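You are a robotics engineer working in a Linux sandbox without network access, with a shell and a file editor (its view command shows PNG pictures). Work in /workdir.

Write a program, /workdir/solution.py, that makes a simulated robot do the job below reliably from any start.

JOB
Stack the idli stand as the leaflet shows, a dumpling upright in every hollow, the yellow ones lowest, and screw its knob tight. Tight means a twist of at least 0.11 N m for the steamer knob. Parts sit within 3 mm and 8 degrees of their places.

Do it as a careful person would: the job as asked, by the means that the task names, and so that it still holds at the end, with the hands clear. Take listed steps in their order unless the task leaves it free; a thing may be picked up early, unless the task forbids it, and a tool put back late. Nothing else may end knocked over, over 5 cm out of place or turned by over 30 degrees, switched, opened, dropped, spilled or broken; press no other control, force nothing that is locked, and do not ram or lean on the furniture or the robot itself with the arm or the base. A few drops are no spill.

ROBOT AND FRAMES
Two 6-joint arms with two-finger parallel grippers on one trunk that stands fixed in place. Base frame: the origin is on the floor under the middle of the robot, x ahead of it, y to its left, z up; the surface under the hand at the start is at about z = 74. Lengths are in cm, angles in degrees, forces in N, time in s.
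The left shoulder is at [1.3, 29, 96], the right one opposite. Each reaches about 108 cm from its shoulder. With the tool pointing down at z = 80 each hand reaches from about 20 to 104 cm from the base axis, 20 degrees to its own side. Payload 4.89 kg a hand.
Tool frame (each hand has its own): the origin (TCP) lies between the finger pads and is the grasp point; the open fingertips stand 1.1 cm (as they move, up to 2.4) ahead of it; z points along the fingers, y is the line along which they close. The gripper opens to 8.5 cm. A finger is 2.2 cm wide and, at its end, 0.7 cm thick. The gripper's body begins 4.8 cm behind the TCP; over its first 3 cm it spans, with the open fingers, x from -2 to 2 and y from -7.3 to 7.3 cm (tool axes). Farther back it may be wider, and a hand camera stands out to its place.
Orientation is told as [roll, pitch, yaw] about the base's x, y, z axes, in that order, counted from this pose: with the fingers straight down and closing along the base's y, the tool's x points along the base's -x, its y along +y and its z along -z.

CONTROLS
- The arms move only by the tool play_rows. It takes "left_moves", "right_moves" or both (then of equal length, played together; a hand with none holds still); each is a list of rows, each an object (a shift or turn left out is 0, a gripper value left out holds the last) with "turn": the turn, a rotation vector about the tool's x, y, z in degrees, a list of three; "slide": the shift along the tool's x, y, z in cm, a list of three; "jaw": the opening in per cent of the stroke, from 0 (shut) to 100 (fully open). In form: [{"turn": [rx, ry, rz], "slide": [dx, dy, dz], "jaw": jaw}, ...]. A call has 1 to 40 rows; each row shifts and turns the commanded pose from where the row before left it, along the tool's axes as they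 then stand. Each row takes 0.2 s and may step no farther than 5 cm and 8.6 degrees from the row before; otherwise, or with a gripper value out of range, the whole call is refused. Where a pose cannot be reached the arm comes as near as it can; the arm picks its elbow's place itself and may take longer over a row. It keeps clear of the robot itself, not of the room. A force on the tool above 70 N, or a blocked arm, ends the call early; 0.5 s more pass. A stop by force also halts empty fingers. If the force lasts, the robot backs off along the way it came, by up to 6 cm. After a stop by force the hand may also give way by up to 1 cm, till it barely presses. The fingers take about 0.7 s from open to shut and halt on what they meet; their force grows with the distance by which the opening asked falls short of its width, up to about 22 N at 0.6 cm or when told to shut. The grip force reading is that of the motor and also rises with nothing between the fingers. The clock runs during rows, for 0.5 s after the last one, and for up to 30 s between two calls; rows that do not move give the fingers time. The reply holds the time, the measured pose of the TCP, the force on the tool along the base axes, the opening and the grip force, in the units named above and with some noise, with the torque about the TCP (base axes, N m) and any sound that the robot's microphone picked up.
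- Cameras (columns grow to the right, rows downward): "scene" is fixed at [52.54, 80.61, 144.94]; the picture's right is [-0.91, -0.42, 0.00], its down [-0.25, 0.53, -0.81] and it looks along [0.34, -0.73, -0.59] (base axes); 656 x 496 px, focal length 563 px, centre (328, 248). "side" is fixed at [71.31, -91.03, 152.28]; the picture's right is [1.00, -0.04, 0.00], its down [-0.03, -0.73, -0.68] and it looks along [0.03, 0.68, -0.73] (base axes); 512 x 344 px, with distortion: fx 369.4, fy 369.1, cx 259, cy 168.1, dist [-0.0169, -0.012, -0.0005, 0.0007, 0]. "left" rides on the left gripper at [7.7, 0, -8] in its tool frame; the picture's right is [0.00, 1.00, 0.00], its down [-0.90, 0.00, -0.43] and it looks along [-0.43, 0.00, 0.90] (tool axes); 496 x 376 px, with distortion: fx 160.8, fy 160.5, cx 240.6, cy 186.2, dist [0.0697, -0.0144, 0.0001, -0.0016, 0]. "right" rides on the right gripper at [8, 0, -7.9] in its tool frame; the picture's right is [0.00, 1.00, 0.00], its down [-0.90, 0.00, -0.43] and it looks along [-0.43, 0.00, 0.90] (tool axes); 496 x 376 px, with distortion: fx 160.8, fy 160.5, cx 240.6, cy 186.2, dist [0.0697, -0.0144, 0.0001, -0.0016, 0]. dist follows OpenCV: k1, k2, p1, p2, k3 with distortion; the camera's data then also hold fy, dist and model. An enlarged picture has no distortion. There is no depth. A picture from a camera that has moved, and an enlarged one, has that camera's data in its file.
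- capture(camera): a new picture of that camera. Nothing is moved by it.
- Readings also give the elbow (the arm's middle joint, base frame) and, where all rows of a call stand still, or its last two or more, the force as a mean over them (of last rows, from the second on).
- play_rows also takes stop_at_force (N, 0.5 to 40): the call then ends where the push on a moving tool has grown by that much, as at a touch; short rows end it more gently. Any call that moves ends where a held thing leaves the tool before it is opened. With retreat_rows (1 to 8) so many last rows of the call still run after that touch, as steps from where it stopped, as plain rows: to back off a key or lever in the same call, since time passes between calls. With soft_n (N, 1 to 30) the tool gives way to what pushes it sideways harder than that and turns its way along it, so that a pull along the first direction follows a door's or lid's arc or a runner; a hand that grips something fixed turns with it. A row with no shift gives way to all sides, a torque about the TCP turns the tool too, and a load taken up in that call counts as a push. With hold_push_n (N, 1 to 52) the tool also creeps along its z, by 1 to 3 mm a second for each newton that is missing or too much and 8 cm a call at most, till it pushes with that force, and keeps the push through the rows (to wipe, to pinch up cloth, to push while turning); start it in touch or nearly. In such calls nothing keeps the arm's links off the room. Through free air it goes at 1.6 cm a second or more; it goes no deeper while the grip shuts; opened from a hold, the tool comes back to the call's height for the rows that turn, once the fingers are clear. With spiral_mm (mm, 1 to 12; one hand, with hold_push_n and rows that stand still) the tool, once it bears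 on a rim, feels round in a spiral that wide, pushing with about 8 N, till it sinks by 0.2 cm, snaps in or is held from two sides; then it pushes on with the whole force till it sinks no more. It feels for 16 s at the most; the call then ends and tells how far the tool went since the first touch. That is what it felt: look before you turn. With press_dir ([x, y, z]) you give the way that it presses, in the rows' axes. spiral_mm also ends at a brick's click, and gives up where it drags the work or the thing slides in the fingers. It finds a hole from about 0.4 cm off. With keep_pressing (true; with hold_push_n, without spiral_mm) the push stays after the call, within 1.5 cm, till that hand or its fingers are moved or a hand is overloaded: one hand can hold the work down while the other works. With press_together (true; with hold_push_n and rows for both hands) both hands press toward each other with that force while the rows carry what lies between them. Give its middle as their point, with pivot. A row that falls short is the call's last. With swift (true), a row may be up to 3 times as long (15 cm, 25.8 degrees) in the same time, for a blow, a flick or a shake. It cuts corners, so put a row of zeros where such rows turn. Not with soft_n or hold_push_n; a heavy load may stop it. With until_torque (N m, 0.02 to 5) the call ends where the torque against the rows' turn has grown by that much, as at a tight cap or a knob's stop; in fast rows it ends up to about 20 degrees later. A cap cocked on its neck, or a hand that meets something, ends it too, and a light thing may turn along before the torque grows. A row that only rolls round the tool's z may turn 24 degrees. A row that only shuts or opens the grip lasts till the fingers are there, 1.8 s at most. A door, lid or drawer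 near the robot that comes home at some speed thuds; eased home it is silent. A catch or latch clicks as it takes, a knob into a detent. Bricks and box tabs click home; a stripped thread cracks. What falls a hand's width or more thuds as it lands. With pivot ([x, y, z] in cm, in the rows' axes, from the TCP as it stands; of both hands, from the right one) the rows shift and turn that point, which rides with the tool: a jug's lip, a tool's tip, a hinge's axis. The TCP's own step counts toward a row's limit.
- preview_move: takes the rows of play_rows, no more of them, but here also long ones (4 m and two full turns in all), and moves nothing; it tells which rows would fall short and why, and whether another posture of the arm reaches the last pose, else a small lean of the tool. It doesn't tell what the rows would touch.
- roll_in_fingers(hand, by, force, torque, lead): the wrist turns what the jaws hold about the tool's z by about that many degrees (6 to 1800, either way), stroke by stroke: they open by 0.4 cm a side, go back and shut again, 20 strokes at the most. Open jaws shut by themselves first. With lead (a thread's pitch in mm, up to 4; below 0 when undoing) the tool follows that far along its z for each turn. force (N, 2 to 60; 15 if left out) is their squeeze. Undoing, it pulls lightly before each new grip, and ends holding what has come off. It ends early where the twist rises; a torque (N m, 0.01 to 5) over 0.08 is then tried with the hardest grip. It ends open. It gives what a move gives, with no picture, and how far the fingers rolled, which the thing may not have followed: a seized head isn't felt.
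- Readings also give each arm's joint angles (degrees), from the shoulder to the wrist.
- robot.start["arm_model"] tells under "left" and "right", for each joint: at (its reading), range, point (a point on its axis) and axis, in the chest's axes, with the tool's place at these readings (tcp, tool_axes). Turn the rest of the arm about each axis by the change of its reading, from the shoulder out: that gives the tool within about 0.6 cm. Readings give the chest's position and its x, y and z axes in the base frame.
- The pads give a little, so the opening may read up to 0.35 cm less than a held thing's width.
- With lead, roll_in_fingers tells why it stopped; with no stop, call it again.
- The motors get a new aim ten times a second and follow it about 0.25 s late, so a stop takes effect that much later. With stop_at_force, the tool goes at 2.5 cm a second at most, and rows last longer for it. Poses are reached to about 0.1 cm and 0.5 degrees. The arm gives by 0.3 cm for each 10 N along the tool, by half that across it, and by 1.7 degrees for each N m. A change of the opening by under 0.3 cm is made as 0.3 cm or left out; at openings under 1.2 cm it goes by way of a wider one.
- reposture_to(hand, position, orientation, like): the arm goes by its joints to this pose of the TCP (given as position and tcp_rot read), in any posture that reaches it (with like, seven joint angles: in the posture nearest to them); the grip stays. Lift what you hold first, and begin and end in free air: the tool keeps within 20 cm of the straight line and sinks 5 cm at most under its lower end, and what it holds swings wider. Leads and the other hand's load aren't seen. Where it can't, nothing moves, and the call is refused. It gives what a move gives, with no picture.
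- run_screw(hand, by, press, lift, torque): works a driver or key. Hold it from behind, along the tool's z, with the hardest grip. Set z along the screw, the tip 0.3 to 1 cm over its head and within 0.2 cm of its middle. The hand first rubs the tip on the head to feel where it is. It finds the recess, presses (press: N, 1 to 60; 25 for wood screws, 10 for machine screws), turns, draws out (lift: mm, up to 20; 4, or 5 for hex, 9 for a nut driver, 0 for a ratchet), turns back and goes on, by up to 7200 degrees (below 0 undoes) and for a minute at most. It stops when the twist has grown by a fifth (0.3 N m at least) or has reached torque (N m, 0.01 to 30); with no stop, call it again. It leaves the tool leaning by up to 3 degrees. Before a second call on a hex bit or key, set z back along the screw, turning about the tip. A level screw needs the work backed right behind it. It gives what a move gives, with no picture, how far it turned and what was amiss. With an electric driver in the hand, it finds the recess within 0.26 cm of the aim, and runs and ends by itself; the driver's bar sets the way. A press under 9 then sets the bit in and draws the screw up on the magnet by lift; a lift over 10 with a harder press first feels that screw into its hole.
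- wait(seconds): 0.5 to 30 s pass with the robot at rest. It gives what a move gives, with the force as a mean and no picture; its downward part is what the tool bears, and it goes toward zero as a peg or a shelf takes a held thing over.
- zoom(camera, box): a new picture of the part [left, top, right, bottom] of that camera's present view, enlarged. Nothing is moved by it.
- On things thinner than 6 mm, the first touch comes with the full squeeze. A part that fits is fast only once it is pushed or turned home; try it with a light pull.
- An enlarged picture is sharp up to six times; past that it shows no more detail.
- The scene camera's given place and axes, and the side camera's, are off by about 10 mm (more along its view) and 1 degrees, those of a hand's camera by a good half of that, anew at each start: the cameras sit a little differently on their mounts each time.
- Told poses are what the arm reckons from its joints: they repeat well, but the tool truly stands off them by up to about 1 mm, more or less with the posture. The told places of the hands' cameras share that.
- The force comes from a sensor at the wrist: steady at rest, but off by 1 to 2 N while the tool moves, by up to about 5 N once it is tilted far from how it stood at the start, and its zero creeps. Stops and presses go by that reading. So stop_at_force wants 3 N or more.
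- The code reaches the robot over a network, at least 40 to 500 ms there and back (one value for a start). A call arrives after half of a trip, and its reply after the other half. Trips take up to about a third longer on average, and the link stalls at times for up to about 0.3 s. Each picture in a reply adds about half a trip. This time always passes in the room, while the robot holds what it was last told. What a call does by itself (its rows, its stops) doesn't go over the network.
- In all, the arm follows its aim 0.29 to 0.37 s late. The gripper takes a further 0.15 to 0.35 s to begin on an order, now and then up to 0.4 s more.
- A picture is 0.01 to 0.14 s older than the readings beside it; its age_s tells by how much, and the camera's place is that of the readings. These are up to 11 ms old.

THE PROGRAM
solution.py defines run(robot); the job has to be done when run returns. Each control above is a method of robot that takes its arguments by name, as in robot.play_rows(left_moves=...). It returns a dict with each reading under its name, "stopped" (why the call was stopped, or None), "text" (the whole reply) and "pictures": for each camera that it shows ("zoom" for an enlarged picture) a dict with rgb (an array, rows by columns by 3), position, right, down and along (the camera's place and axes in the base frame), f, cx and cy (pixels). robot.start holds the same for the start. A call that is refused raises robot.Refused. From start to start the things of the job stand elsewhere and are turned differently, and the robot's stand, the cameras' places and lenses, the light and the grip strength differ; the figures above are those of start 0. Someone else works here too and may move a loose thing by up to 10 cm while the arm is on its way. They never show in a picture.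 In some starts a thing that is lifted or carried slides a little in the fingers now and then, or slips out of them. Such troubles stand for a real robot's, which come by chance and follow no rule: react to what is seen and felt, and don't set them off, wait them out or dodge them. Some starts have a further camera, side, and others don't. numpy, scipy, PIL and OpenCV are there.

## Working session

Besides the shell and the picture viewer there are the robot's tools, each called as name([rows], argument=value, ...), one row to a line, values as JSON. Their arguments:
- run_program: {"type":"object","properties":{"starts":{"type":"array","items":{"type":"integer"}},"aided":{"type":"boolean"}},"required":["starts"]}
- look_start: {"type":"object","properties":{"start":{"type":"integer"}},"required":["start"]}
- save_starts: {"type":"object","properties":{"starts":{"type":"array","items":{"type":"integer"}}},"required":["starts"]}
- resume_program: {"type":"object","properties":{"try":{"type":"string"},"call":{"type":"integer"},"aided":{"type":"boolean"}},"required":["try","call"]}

Start 0 reads:
time_s: 0.0
left_position: [55.17, 10.06, 105.08]
left_tcp_rot: [0.0, -0.1, -0.1]
left_force: [0.0, 0.0, 0.0]
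left_torque: [0.0, 0.0, 0.0]
left_opening: 8.53
left_grasp_force: 0.1
left_joint angles: [19.8, 11.9, 0.0, 90.4, 102.3, 90.0, 19.8]
left_elbow: [13.99, 38.4, 137.6]
right_position: [63.4, -42.43, 98.89]
right_tcp_rot: [0.0, 0.0, 0.0]
right_force: [0.0, 0.0, 0.0]
right_torque: [0.0, 0.0, 0.0]
right_opening: 8.53
right_grasp_force: 0.1
right_joint angles: [-13.9, 12.7, 0.0, 98.8, 111.5, 90.0, -14.0]
right_elbow: [15.31, -43.59, 137.52]
chest position: [0.0, 0.0, 96.0]
chest axes: [[1.0, 0.0, 0.0], [0.0, 1.0, 0.0], [0.0, 0.0, 1.0]]
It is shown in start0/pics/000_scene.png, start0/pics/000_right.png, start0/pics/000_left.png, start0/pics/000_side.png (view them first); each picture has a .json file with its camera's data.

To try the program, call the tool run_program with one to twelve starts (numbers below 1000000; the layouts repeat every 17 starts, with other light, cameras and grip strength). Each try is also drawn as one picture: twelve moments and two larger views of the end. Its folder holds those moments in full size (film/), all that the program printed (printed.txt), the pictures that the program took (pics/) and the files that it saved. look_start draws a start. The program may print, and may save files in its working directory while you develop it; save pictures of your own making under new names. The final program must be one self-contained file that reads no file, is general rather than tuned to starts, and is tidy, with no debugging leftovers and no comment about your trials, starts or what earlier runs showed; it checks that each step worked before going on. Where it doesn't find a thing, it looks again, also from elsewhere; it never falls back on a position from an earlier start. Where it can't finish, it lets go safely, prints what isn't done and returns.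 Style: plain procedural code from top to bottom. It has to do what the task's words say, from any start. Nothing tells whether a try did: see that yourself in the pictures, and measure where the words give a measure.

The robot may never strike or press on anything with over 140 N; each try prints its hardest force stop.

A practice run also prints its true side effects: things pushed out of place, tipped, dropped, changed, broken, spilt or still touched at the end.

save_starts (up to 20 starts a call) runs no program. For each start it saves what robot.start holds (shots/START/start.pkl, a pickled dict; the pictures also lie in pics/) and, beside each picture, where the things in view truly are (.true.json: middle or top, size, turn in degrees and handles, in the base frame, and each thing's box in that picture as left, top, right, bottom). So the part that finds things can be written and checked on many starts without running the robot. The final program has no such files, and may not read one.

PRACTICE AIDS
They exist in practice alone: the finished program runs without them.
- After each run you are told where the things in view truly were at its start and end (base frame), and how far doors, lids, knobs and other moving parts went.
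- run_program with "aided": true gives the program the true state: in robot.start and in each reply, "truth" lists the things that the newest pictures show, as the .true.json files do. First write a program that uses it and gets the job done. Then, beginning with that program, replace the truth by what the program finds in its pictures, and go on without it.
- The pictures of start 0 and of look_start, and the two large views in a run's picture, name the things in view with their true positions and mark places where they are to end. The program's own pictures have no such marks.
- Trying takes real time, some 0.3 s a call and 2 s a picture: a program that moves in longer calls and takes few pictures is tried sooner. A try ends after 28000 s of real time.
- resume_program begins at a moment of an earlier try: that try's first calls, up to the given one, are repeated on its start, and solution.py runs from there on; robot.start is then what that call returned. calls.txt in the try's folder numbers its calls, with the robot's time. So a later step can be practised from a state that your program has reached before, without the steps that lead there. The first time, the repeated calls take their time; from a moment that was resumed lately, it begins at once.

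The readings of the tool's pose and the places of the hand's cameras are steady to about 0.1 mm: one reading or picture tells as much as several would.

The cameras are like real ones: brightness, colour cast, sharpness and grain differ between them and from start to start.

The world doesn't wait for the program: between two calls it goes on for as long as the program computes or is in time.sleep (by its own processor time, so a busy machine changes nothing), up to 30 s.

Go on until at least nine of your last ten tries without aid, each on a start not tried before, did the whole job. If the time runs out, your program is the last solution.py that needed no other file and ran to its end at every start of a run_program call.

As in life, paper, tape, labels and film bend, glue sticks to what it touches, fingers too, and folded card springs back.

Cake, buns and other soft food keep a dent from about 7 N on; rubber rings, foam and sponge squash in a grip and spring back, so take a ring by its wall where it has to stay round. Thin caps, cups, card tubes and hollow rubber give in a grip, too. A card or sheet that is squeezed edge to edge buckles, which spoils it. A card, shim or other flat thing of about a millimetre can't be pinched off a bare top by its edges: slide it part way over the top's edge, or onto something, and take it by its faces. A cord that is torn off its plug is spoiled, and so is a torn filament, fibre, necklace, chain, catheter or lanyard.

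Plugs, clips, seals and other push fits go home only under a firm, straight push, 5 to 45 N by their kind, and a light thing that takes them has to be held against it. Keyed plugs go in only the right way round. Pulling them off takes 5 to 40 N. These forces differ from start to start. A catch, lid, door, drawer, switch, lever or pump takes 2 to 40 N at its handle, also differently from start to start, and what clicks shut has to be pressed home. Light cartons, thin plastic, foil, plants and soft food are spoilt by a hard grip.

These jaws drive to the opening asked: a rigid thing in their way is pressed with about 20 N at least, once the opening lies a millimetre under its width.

```bash
cd /workdir; ls -laR . | head -50; cat start0/pics/*.json; nproc; free -g; python3 -c "import cv2, scipy, numpy; print(cv2.__version__, scipy.__version__, numpy.__version__)"
```

```text
.:
total 16
drwxr-xr-x  4 agent agent 4096 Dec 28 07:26 .
drwxr-xr-x 22 root  root  4096 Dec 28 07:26 ..
drwxr-xr-x  2 agent agent 4096 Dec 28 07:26 pics
drwxr-xr-x  3 agent agent 4096 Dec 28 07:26 start0

./pics:
total 8
drwxr-xr-x 2 agent agent 4096 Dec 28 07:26 .
drwxr-xr-x 4 agent agent 4096 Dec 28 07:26 ..

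./start0:
total 12
drwxr-xr-x 3 agent agent 4096 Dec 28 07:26 .
drwxr-xr-x 4 agent agent 4096 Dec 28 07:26 ..
drwxr-xr-x 2 agent agent 4096 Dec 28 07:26 pics

./start0/pics:
total 1316
drwxr-xr-x 2 agent agent   4096 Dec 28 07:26 .
drwxr-xr-x 3 agent agent   4096 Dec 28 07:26 ..
-rw-r--r-- 1 agent agent    273 Jan  1  1970 000_left.json
-rw-r--r-- 1 agent agent 243791 Jan  1  1970 000_left.png
-rw-r--r-- 1 agent agent    275 Jan  1  1970 000_right.json
-rw-r--r-- 1 agent agent 240835 Jan  1  1970 000_right.png
-rw-r--r-- 1 agent agent    197 Jan  1  1970 000_scene.json
-rw-r--r-- 1 agent agent 520988 Jan  1  1970 000_scene.png
-rw-r--r-- 1 agent agent    275 Jan  1  1970 000_side.json
-rw-r--r-- 1 agent agent 308818 Jan  1  1970 000_side.png
{"position": [47.4, 10.13, 113.06], "right": [0.0032, 1.0, -0.0008], "down": [0.9024, -0.0025, 0.4309], "along": [0.4309, -0.0021, -0.9024], "f": 160.8, "cx": 240.6, "cy": 186.2, "fy": 160.5, "dist": [0.0697, -0.0144, 0.0001, -0.0016, 0], "model": "radial", "age_s": 0.118}{"position": [55.55, -42.38, 106.69], "right": [0.0013, 1.0, -0.0002], "down": [0.9028, -0.0011, 0.4299], "along": [0.4299, -0.0008, -0.9028], "f": 160.8, "cx": 240.6, "cy": 186.2, "fy": 160.5, "dist": [0.0697, -0.0144, 0.0001, -0.0016, 0], "model": "radial", "age_s": 0.117}{"position": [52.54, 80.61, 144.94], "right": [-0.9064, -0.4224, 0.0], "down": [-0.2475, 0.5311, -0.8104], "along": [0.3423, -0.7345, -0.5859], "f": 562.6, "cx": 328.0, "cy": 248.0, "age_s": 0.118}{"position": [71.31, -91.03, 152.28], "right": [0.9992, -0.0411, 0.0], "down": [-0.0302, -0.7334, -0.6791], "along": [0.0279, 0.6785, -0.734], "f": 369.4, "cx": 259.0, "cy": 168.1, "fy": 369.1, "dist": [-0.0169, -0.012, -0.0005, 0.0007, 0], "model": "radial", "age_s": 0.136}2
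               total        used        free      shared  buff/cache   available
Mem:               3           0           3           0           0           3
Swap:              0           0           0
4.12.0 1.16.1 2.3.5
```

View /workdir/start0/pics/000_scene.png

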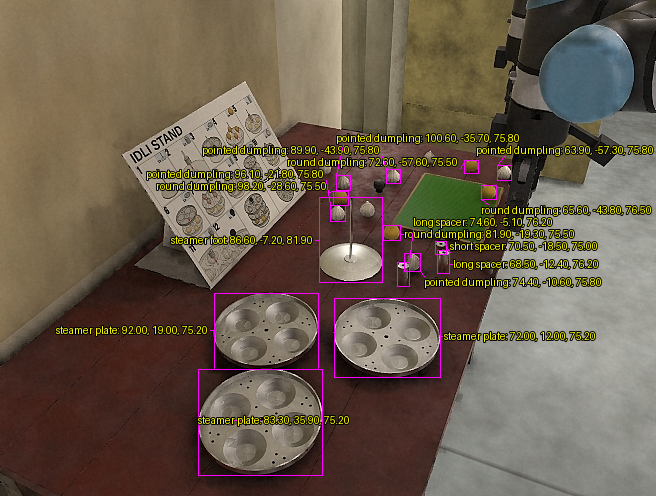

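View /workdir/start0/pics/000_right.png

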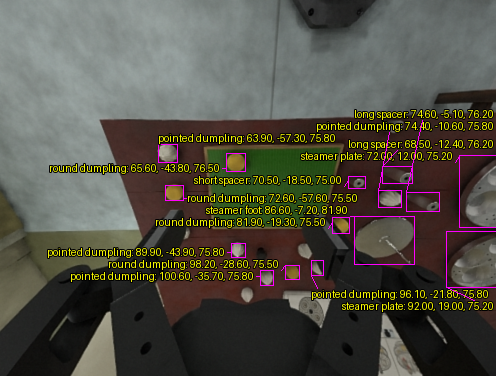

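View /workdir/start0/pics/000_left.png

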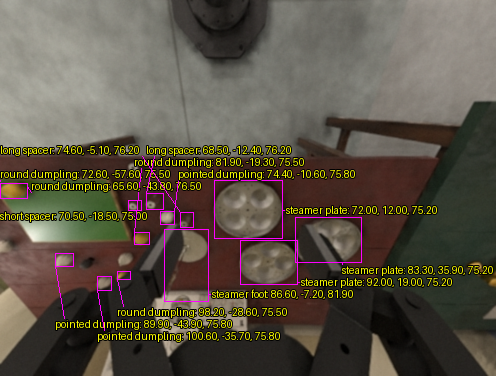

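View /workdir/start0/pics/000_side.png

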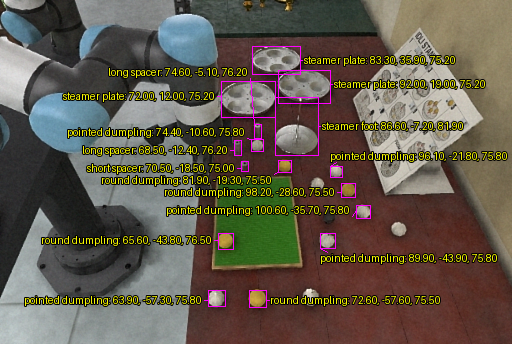

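save_starts(starts=[0,1,2,3,4,5,6,7,8,9,10,11,12,13,14,15,16])

```text
shots/0: start.pkl, pics/000_scene.true.json, pics/000_right.true.json, pics/000_left.true.json, pics/000_side.true.json
shots/1: start.pkl, pics/000_scene.true.json, pics/000_right.true.json, pics/000_left.true.json, pics/000_side.true.json
shots/2: start.pkl, pics/000_scene.true.json, pics/000_right.true.json, pics/000_left.true.json, pics/000_side.true.json
shots/3: start.pkl, pics/000_scene.true.json, pics/000_right.true.json, pics/000_left.true.json, pics/000_side.true.json
shots/4: start.pkl, pics/000_scene.true.json, pics/000_right.true.json, pics/000_left.true.json, pics/000_side.true.json
shots/5: start.pkl, pics/000_scene.true.json, pics/000_right.true.json, pics/000_left.true.json, pics/000_side.true.json
shots/6: start.pkl, pics/000_scene.true.json, pics/000_right.true.json, pics/000_left.true.json, pics/000_side.true.json
shots/7: start.pkl, pics/000_scene.true.json, pics/000_right.true.json, pics/000_left.true.json, pics/000_side.true.json
shots/8: start.pkl, pics/000_scene.true.json, pics/000_right.true.json, pics/000_left.true.json, pics/000_side.true.json
shots/9: start.pkl, pics/000_scene.true.json, pics/000_right.true.json, pics/000_left.true.json, pics/000_side.true.json
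shots/10: start.pkl, pics/000_scene.true.json, pics/000_right.true.json, pics/000_left.true.json, pics/000_side.true.json
shots/11: start.pkl, pics/000_scene.true.json, pics/000_right.true.json, pics/000_left.true.json, pics/000_side.true.json
shots/12: start.pkl, pics/000_scene.true.json, pics/000_right.true.json, pics/000_left.true.json, pics/000_side.true.json
shots/13: start.pkl, pics/000_scene.true.json, pics/000_right.true.json, pics/000_left.true.json, pics/000_side.true.json
shots/14: start.pkl, pics/000_scene.true.json, pics/000_right.true.json, pics/000_left.true.json, pics/000_side.true.json
shots/15: start.pkl, pics/000_scene.true.json, pics/000_right.true.json, pics/000_left.true.json, pics/000_side.true.json
shots/16: start.pkl, pics/000_scene.true.json, pics/000_right.true.json, pics/000_left.true.json, pics/000_side.true.json
```

```bash
cd /workdir; ls shots shots/0 shots/0/pics; cat shots/0/pics/000_scene.true.json
```

```text
shots:
0
1
10
11
12
13
14
15
16
2
3
4
5
6
7
8
9

shots/0:
pics
start.pkl

shots/0/pics:
000_left.json
000_left.png
000_left.true.json
000_right.json
000_right.png
000_right.true.json
000_scene.json
000_scene.png
000_scene.true.json
000_side.json
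000_side.png
000_side.true.json
{"time_s": 0.0, "things": [{"name": "steamer foot", "centre": [86.6, -7.2, 81.9], "size": [13.2, 13.2, 15.9], "yaw": 18.0, "tilt": 0, "foot_top_z": [74.0, 89.9], "box": [319, 197, 382, 282]}, {"name": "short spacer", "centre": [70.5, -18.5, 75.0], "size": [2.0, 2.0, 2.0], "yaw": -94.0, "tilt": 0, "foot_top_z": [74.0, 76.0], "box": [435, 241, 446, 254]}, {"name": "steamer plate", "centre": [72.0, 12.0, 75.2], "size": [18.3, 18.3, 2.4], "yaw": -90.0, "tilt": 0, "foot_top_z": [74.0, 76.4], "box": [334, 298, 440, 377]}, {"name": "round dumpling", "centre": [98.2, -28.6, 75.5], "size": [3.6, 3.6, 3.0], "yaw": 39.0, "tilt": 0, "foot_top_z": [74.0, 77.0], "box": [333, 191, 348, 205]}, {"name": "round dumpling", "centre": [72.6, -57.6, 75.5], "size": [3.6, 3.6, 3.0], "yaw": 130.0, "tilt": 0, "foot_top_z": [74.0, 77.0], "box": [464, 160, 478, 173]}, {"name": "round dumpling", "centre": [81.9, -19.3, 75.5], "size": [3.6, 3.6, 3.0], "yaw": 109.0, "tilt": 0, "foot_top_z": [74.0, 77.0], "box": [383, 225, 400, 240]}, {"name": "round dumpling", "centre": [65.6, -43.8, 76.5], "size": [3.6, 3.6, 3.0], "yaw": -2.0, "tilt": 0, "foot_top_z": [75.0, 78.0], "box": [481, 185, 496, 199]}, {"name": "long spacer", "centre": [68.5, -12.4, 76.2], "size": [2.0, 2.0, 4.4], "yaw": -59.0, "tilt": 0, "foot_top_z": [74.0, 78.4], "box": [437, 250, 449, 273]}, {"name": "steamer plate", "centre": [83.3, 35.9, 75.2], "size": [18.3, 18.3, 2.4], "yaw": -42.0, "tilt": 0, "foot_top_z": [74.0, 76.4], "box": [198, 369, 322, 475]}, {"name": "pointed dumpling", "centre": [63.9, -57.3, 75.8], "size": [3.6, 3.6, 3.6], "yaw": -39.0, "tilt": 0, "foot_top_z": [74.0, 77.6], "box": [497, 165, 511, 180]}, {"name": "pointed dumpling", "centre": [74.4, -10.6, 75.8], "size": [3.6, 3.6, 3.6], "yaw":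 70.0, "tilt": 0, "foot_top_z": [74.0, 77.6], "box": [404, 253, 420, 271]}, {"name": "pointed dumpling", "centre": [89.9, -43.9, 75.8], "size": [3.6, 3.6, 3.6], "yaw": 61.0, "tilt": 0, "foot_top_z": [74.0, 77.6], "box": [386, 169, 400, 183]}, {"name": "pointed dumpling", "centre": [96.1, -21.8, 75.8], "size": [3.6, 3.6, 3.6], "yaw": -81.0, "tilt": 0, "foot_top_z": [74.0, 77.6], "box": [330, 205, 345, 221]}, {"name": "long spacer", "centre": [74.6, -5.1, 76.2], "size": [2.0, 2.0, 4.4], "yaw": -52.0, "tilt": 0, "foot_top_z": [74.0, 78.4], "box": [397, 262, 409, 286]}, {"name": "steamer plate", "centre": [92.0, 19.0, 75.2], "size": [18.3, 18.3, 2.4], "yaw": -50.0, "tilt": 0, "foot_top_z": [74.0, 76.4], "box": [214, 293, 318, 369]}, {"name": "pointed dumpling", "centre": [100.6, -35.7, 75.8], "size": [3.6, 3.6, 3.6], "yaw": 7.0, "tilt": 0, "foot_top_z": [74.0, 77.6], "box": [336, 175, 350, 190]}]}
```

```bash
cd /workdir; cat > /tmp/a.py <<'E'
import pickle,json,glob,os
import numpy as np
s=pickle.load(open('shots/0/start.pkl','rb'))
def show(d,ind=0):
    for k,v in d.items():
        if isinstance(v,dict):
            print(' '*ind,k); show(v,ind+2)
        elif isinstance(v,np.ndarray) and v.size>20: print(' '*ind,k,v.shape,v.dtype)
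        else: print(' '*ind,k,repr(v)[:1500])
show(s)
for i in range(17):
    s=pickle.load(open(f'shots/{i}/start.pkl','rb'))
    T={}
    for f in glob.glob(f'shots/{i}/pics/*.true.json'):
        for t in json.load(open(f))['things']:
            T[(t['name'],tuple(t['centre']))]=t
    print(i,list(s['pictures']),s['left_position'],s['right_position'],s['pictures']['scene']['position'])
    from collections import Counter
    print('   ',Counter((k[0],tuple(t['size'])) for k,t in T.items()))
E
python3 /tmp/a.py
```

```text
 stopped None
 text 'time_s: 0.0\nleft_position: [55.17, 10.06, 105.08]\nleft_tcp_rot: [0.0, -0.1, -0.1]\nleft_force: [0.0, 0.0, 0.0]\nleft_torque: [0.0, 0.0, 0.0]\nleft_opening: 8.53\nleft_grasp_force: 0.1\nleft_joint angles: [19.8, 11.9, 0.0, 90.4, 102.3, 90.0, 19.8]\nleft_elbow: [13.99, 38.4, 137.6]\nright_position: [63.4, -42.43, 98.89]\nright_tcp_rot: [0.0, 0.0, 0.0]\nright_force: [0.0, 0.0, 0.0]\nright_torque: [0.0, 0.0, 0.0]\nright_opening: 8.53\nright_grasp_force: 0.1\nright_joint angles: [-13.9, 12.7, 0.0, 98.8, 111.5, 90.0, -14.0]\nright_elbow: [15.31, -43.59, 137.52]\nchest position: [0.0, 0.0, 96.0]\nchest axes: [[1.0, 0.0, 0.0], [0.0, 1.0, 0.0], [0.0, 0.0, 1.0]]'
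 time_s 0.0
 left_position [55.17, 10.06, 105.08]
 left_tcp_rot [0.0, -0.1, -0.1]
 left_force [0.0, 0.0, 0.0]
 left_torque [0.0, 0.0, 0.0]
 left_opening 8.53
 left_grasp_force 0.1
 left_joint angles [19.8, 11.9, 0.0, 90.4, 102.3, 90.0, 19.8]
 left_elbow [13.99, 38.4, 137.6]
 right_position [63.4, -42.43, 98.89]
 right_tcp_rot [0.0, 0.0, 0.0]
 right_force [0.0, 0.0, 0.0]
 right_torque [0.0, 0.0, 0.0]
 right_opening 8.53
 right_grasp_force 0.1
 right_joint angles [-13.9, 12.7, 0.0, 98.8, 111.5, 90.0, -14.0]
 right_elbow [15.31, -43.59, 137.52]
 chest position [0.0, 0.0, 96.0]
 chest axes [[1.0, 0.0, 0.0], [0.0, 1.0, 0.0], [0.0, 0.0, 1.0]]
 pictures
   scene
     position array([ 52.54,  80.61, 144.94])
     right array([-0.9064, -0.4224,  0.    ])
     down array([-0.2475,  0.5311, -0.8104])
     along array([ 0.3423, -0.7345, -0.5859])
     f 562.6
     cx 328.0
     cy 248.0
     age_s 0.118
     rgb (496, 656, 3) uint8
   right
     position array([ 55.55, -42.38, 106.69])
     right array([ 1.3e-03,  1.0e+00, -2.0e-04])
     down array([ 0.9028, -0.0011,  0.4299])
     along array([ 4.299e-01, -8.000e-04, -9.028e-01])
     f 160.8
     cx 240.6
     cy 186.2
     fy 160.5
     dist array([ 0.0697, -0.0144,  0.0001, -0.0016,  0.    ])
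     model 'radial'
     age_s 0.117
     rgb (376, 496, 3) uint8
   left
     position array([ 47.4 ,  10.13, 113.06])
     right array([ 3.2e-03,  1.0e+00, -8.0e-04])
     down array([ 0.9024, -0.0025,  0.4309])
     along array([ 0.4309, -0.0021, -0.9024])
     f 160.8
     cx 240.6
     cy 186.2
     fy 160.5
     dist array([ 0.0697, -0.0144,  0.0001, -0.0016,  0.    ])
     model 'radial'
     age_s 0.118
     rgb (376, 496, 3) uint8
   side
     position array([ 71.31, -91.03, 152.28])
     right array([ 0.9992, -0.0411,  0.    ])
     down array([-0.0302, -0.7334, -0.6791])
     along array([ 0.0279,  0.6785, -0.734 ])
     f 369.4
     cx 259.0
     cy 168.1
     fy 369.1
     dist array([-0.0169, -0.012 , -0.0005,  0.0007,  0.    ])
     model 'radial'
     age_s 0.136
     rgb (344, 512, 3) uint8
 arm_model
   left
     at [19.81, 11.88, 0.0, 90.36, 102.32, 90.0, 19.75]
     range [[-170.0, 170.0], [-95.0, 112.0], [0.0, 0.0], [2.0, 164.0], [-66.0, 273.0], [-170.0, 170.0], [-175.0, 175.0]]
     point [[6.0, 42.0, 0.0], [1.32, 29.02, 0.0], [1.32, 29.02, 0.0], [14.0, 38.38, 41.59], [50.04, 25.4, 33.28], [45.74, 13.45, 33.28], [55.16, 10.05, 23.29]]
     axis [[0.0, 0.0, -1.0], [0.3388, 0.9408, 0.0], [0.0, 0.0, 0.0], [0.3388, 0.9408, 0.0], [-0.3388, -0.9408, 0.0], [0.9408, -0.3388, 0.0014], [-0.0013, 0.0004, 1.0]]
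     slides [False, False, False, False, False, False, False]
     tcp [55.18, 10.05, 9.09]
     tool_axes [[-1.0, 0.001, -0.0013], [0.001, 1.0, -0.0004], [0.0013, -0.0004, -1.0]]
   right
     at [-13.91, 12.72, 0.0, 98.78, 111.52, 90.01, -13.95]
     range [[-170.0, 170.0], [-95.0, 112.0], [0.0, 0.0], [2.0, 164.0], [-66.0, 273.0], [-170.0, 170.0], [-175.0, 175.0]]
     point [[6.0, -42.0, 0.0], [9.32, -28.61, 0.0], [9.32, -28.61, 0.0], [15.26, -43.57, 41.46], [50.66, -52.34, 27.08], [53.71, -40.01, 27.08], [63.42, -42.42, 17.08]]
     axis [[0.0, 0.0, 1.0], [0.2405, 0.9707, 0.0], [0.0, 0.0, 0.0], [0.2405, 0.9707, 0.0], [-0.2405, -0.9707, 0.0], [-0.9707, 0.2405, -0.0001], [0.0001, -0.0001, -1.0]]
     slides [False, False, False, False, False, False, False]
     tcp [63.42, -42.42, 2.88]
     tool_axes [[-1.0, -0.0007, -0.0001], [-0.0007, 1.0, -0.0001], [0.0001, -0.0001, -1.0]]
0 ['scene', 'right', 'left', 'side'] [55.17, 10.06, 105.08] [63.4, -42.43, 98.89] [ 52.54  80.61 144.94]
    Counter({('pointed dumpling', (3.6, 3.6, 3.6)): 5, ('round dumpling', (3.6, 3.6, 3.0)): 4, ('steamer plate', (18.3, 18.3, 2.4)): 3, ('long spacer', (2.0, 2.0, 4.4)): 2, ('steamer foot', (13.2, 13.2, 15.9)): 1, ('short spacer', (2.0, 2.0, 2.0)): 1})
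1 ['scene', 'right', 'left', 'side'] [53.9, 15.4, 106.54] [55.42, -25.95, 105.34] [  -2.41 -124.46  184.83]
    Counter({('pointed dumpling', (3.6, 3.6, 3.6)): 5, ('round dumpling', (3.6, 3.6, 3.0)): 4, ('steamer plate', (18.3, 18.3, 2.4)): 3, ('long spacer', (2.0, 2.0, 4.4)): 2, ('steamer foot', (13.2, 13.2, 15.9)): 1, ('short spacer', (2.0, 2.0, 2.0)): 1})
2 ['scene', 'right', 'left', 'side'] [55.32, 22.04, 107.65] [59.94, -29.85, 107.45] [ 94.63 -67.42 155.78]
    Counter({('pointed dumpling', (3.6, 3.6, 3.6)): 5, ('round dumpling', (3.6, 3.6, 3.0)): 4, ('steamer plate', (18.3, 18.3, 2.4)): 3, ('long spacer', (2.0, 2.0, 4.4)): 2, ('steamer foot', (13.2, 13.2, 15.9)): 1, ('short spacer', (2.0, 2.0, 2.0)): 1})
3 ['scene', 'right', 'left', 'side'] [61.13, 16.71, 106.26] [52.52, -36.61, 102.58] [ 50.42 -64.04 168.36]
    Counter({('pointed dumpling', (3.6, 3.6, 3.6)): 5, ('round dumpling', (3.6, 3.6, 3.0)): 4, ('steamer plate', (18.3, 18.3, 2.4)): 3, ('long spacer', (2.0, 2.0, 4.4)): 2, ('steamer foot', (13.2, 13.2, 15.9)): 1, ('short spacer', (2.0, 2.0, 2.0)): 1})
4 ['scene', 'right', 'left', 'side'] [52.7, 19.0, 104.52] [58.77, -32.01, 99.96] [  46.05 -113.05  166.04]
    Counter({('pointed dumpling', (3.6, 3.6, 3.6)): 5, ('round dumpling', (3.6, 3.6, 3.0)): 4, ('steamer plate', (18.3, 18.3, 2.4)): 3, ('long spacer', (2.0, 2.0, 4.4)): 2, ('steamer foot', (13.2, 13.2, 15.9)): 1, ('short spacer', (2.0, 2.0, 2.0)): 1})
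5 ['scene', 'right', 'left', 'side'] [54.72, 12.23, 104.21] [46.06, -41.76, 108.03] [ 45.2  -62.85 173.63]
    Counter({('pointed dumpling', (3.6, 3.6, 3.6)): 5, ('round dumpling', (3.6, 3.6, 3.0)): 4, ('steamer plate', (18.3, 18.3, 2.4)): 3, ('long spacer', (2.0, 2.0, 4.4)): 2, ('steamer foot', (13.2, 13.2, 15.9)): 1, ('short spacer', (2.0, 2.0, 2.0)): 1})
6 ['scene', 'right', 'left', 'side'] [55.7, 6.34, 107.47] [48.61, -41.74, 103.66] [ 52.96  70.87 146.97]
    Counter({('pointed dumpling', (3.6, 3.6, 3.6)): 5, ('round dumpling', (3.6, 3.6, 3.0)): 4, ('steamer plate', (18.3, 18.3, 2.4)): 3, ('long spacer', (2.0, 2.0, 4.4)): 2, ('steamer foot', (13.2, 13.2, 15.9)): 1, ('short spacer', (2.0, 2.0, 2.0)): 1})
7 ['scene', 'right', 'left', 'side'] [68.16, 26.66, 103.1] [52.02, -30.6, 105.7] [ 55.54 -75.41 161.03]
    Counter({('pointed dumpling', (3.6, 3.6, 3.6)): 5, ('round dumpling', (3.6, 3.6, 3.0)): 4, ('steamer plate', (18.3, 18.3, 2.4)): 3, ('long spacer', (2.0, 2.0, 4.4)): 2, ('steamer foot', (13.2, 13.2, 15.9)): 1, ('short spacer', (2.0, 2.0, 2.0)): 1})
8 ['scene', 'right', 'left', 'side'] [51.46, 22.25, 107.7] [59.72, -25.17, 103.3] [ 54.07 -72.6  165.69]
    Counter({('pointed dumpling', (3.6, 3.6, 3.6)): 5, ('round dumpling', (3.6, 3.6, 3.0)): 4, ('steamer plate', (18.3, 18.3, 2.4)): 3, ('long spacer', (2.0, 2.0, 4.4)): 2, ('steamer foot', (13.2, 13.2, 15.9)): 1, ('short spacer', (2.0, 2.0, 2.0)): 1})
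9 ['scene', 'right', 'left', 'side'] [64.26, 7.65, 98.6] [49.68, -44.49, 106.37] [  52.74 -112.67  170.22]
    Counter({('pointed dumpling', (3.6, 3.6, 3.6)): 5, ('round dumpling', (3.6, 3.6, 3.0)): 4, ('steamer plate', (18.3, 18.3, 2.4)): 3, ('long spacer', (2.0, 2.0, 4.4)): 2, ('steamer foot', (13.2, 13.2, 15.9)): 1, ('short spacer', (2.0, 2.0, 2.0)): 1})
10 ['scene', 'right', 'left', 'side'] [54.9, 11.51, 107.73] [67.12, -41.53, 101.76] [ 31.55  73.27 140.73]
    Counter({('pointed dumpling', (3.6, 3.6, 3.6)): 5, ('round dumpling', (3.6, 3.6, 3.0)): 4, ('steamer plate', (18.3, 18.3, 2.4)): 3, ('long spacer', (2.0, 2.0, 4.4)): 2, ('steamer foot', (13.2, 13.2, 15.9)): 1, ('short spacer', (2.0, 2.0, 2.0)): 1})
11 ['scene', 'right', 'left', 'side'] [55.92, 3.74, 101.73] [65.93, -43.46, 108.57] [  25.82 -120.56  160.83]
    Counter({('pointed dumpling', (3.6, 3.6, 3.6)): 5, ('round dumpling', (3.6, 3.6, 3.0)): 4, ('steamer plate', (18.3, 18.3, 2.4)): 3, ('long spacer', (2.0, 2.0, 4.4)): 2, ('steamer foot', (13.2, 13.2, 15.9)): 1, ('short spacer', (2.0, 2.0, 2.0)): 1})
12 ['scene', 'right', 'left', 'side'] [55.51, 7.86, 102.02] [59.42, -42.88, 99.11] [ 39.31  70.23 148.66]
    Counter({('pointed dumpling', (3.6, 3.6, 3.6)): 5, ('round dumpling', (3.6, 3.6, 3.0)): 4, ('steamer plate', (18.3, 18.3, 2.4)): 3, ('long spacer', (2.0, 2.0, 4.4)): 2, ('steamer foot', (13.2, 13.2, 15.9)): 1, ('short spacer', (2.0, 2.0, 2.0)): 1})
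13 ['scene', 'right', 'left', 'side'] [66.16, 24.17, 99.77] [69.39, -37.53, 102.0] [113.15 -89.9  182.28]
    Counter({('pointed dumpling', (3.6, 3.6, 3.6)): 5, ('round dumpling', (3.6, 3.6, 3.0)): 4, ('steamer plate', (18.3, 18.3, 2.4)): 3, ('long spacer', (2.0, 2.0, 4.4)): 2, ('steamer foot', (13.2, 13.2, 15.9)): 1, ('short spacer', (2.0, 2.0, 2.0)): 1})
14 ['scene', 'right', 'left', 'side'] [62.38, 15.54, 107.97] [52.8, -34.88, 98.43] [ 22.96  67.3  145.33]
    Counter({('pointed dumpling', (3.6, 3.6, 3.6)): 5, ('round dumpling', (3.6, 3.6, 3.0)): 4, ('steamer plate', (18.3, 18.3, 2.4)): 3, ('long spacer', (2.0, 2.0, 4.4)): 2, ('steamer foot', (13.2, 13.2, 15.9)): 1, ('short spacer', (2.0, 2.0, 2.0)): 1})
15 ['scene', 'right', 'left', 'side'] [61.59, 11.81, 103.39] [57.12, -45.58, 103.23] [ 29.03 140.46 187.14]
    Counter({('pointed dumpling', (3.6, 3.6, 3.6)): 5, ('round dumpling', (3.6, 3.6, 3.0)): 4, ('steamer plate', (18.3, 18.3, 2.4)): 3, ('long spacer', (2.0, 2.0, 4.4)): 2, ('steamer foot', (13.2, 13.2, 15.9)): 1, ('short spacer', (2.0, 2.0, 2.0)): 1})
16 ['scene', 'right', 'left', 'side'] [53.16, 17.8, 105.05] [54.17, -34.61, 108.36] [ 58.27 -77.79 148.44]
    Counter({('pointed dumpling', (3.6, 3.6, 3.6)): 5, ('round dumpling', (3.6, 3.6, 3.0)): 4, ('steamer plate', (18.3, 18.3, 2.4)): 3, ('long spacer', (2.0, 2.0, 4.4)): 2, ('steamer foot', (13.2, 13.2, 15.9)): 1, ('short spacer', (2.0, 2.0, 2.0)): 1})
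```

```bash
cd /workdir; cat > /tmp/a.py <<'E'
import cv2,numpy as np
im=cv2.imread('shots/0/pics/000_scene.png')
cv2.imwrite('/tmp/v0.png',cv2.resize(im[70:300,110:540],None,fx=3.5,fy=3.5,interpolation=cv2.INTER_CUBIC))
for k in range(3):
    ims=[]
    for i in range(k*6,min(17,k*6+6)):
        im=cv2.imread(f'shots/{i}/pics/000_scene.png')
        im=cv2.resize(im,(656,496))
        cv2.putText(im,str(i),(10,30),0,1,(0,255,255),2)
        ims.append(im)
    while len(ims)<6: ims.append(ims[0]*0)
    cv2.imwrite(f'/tmp/m{k}.png',np.vstack([np.hstack(ims[:3]),np.hstack(ims[3:])]))
E
python3 /tmp/a.py
```

```text
(no output)
```

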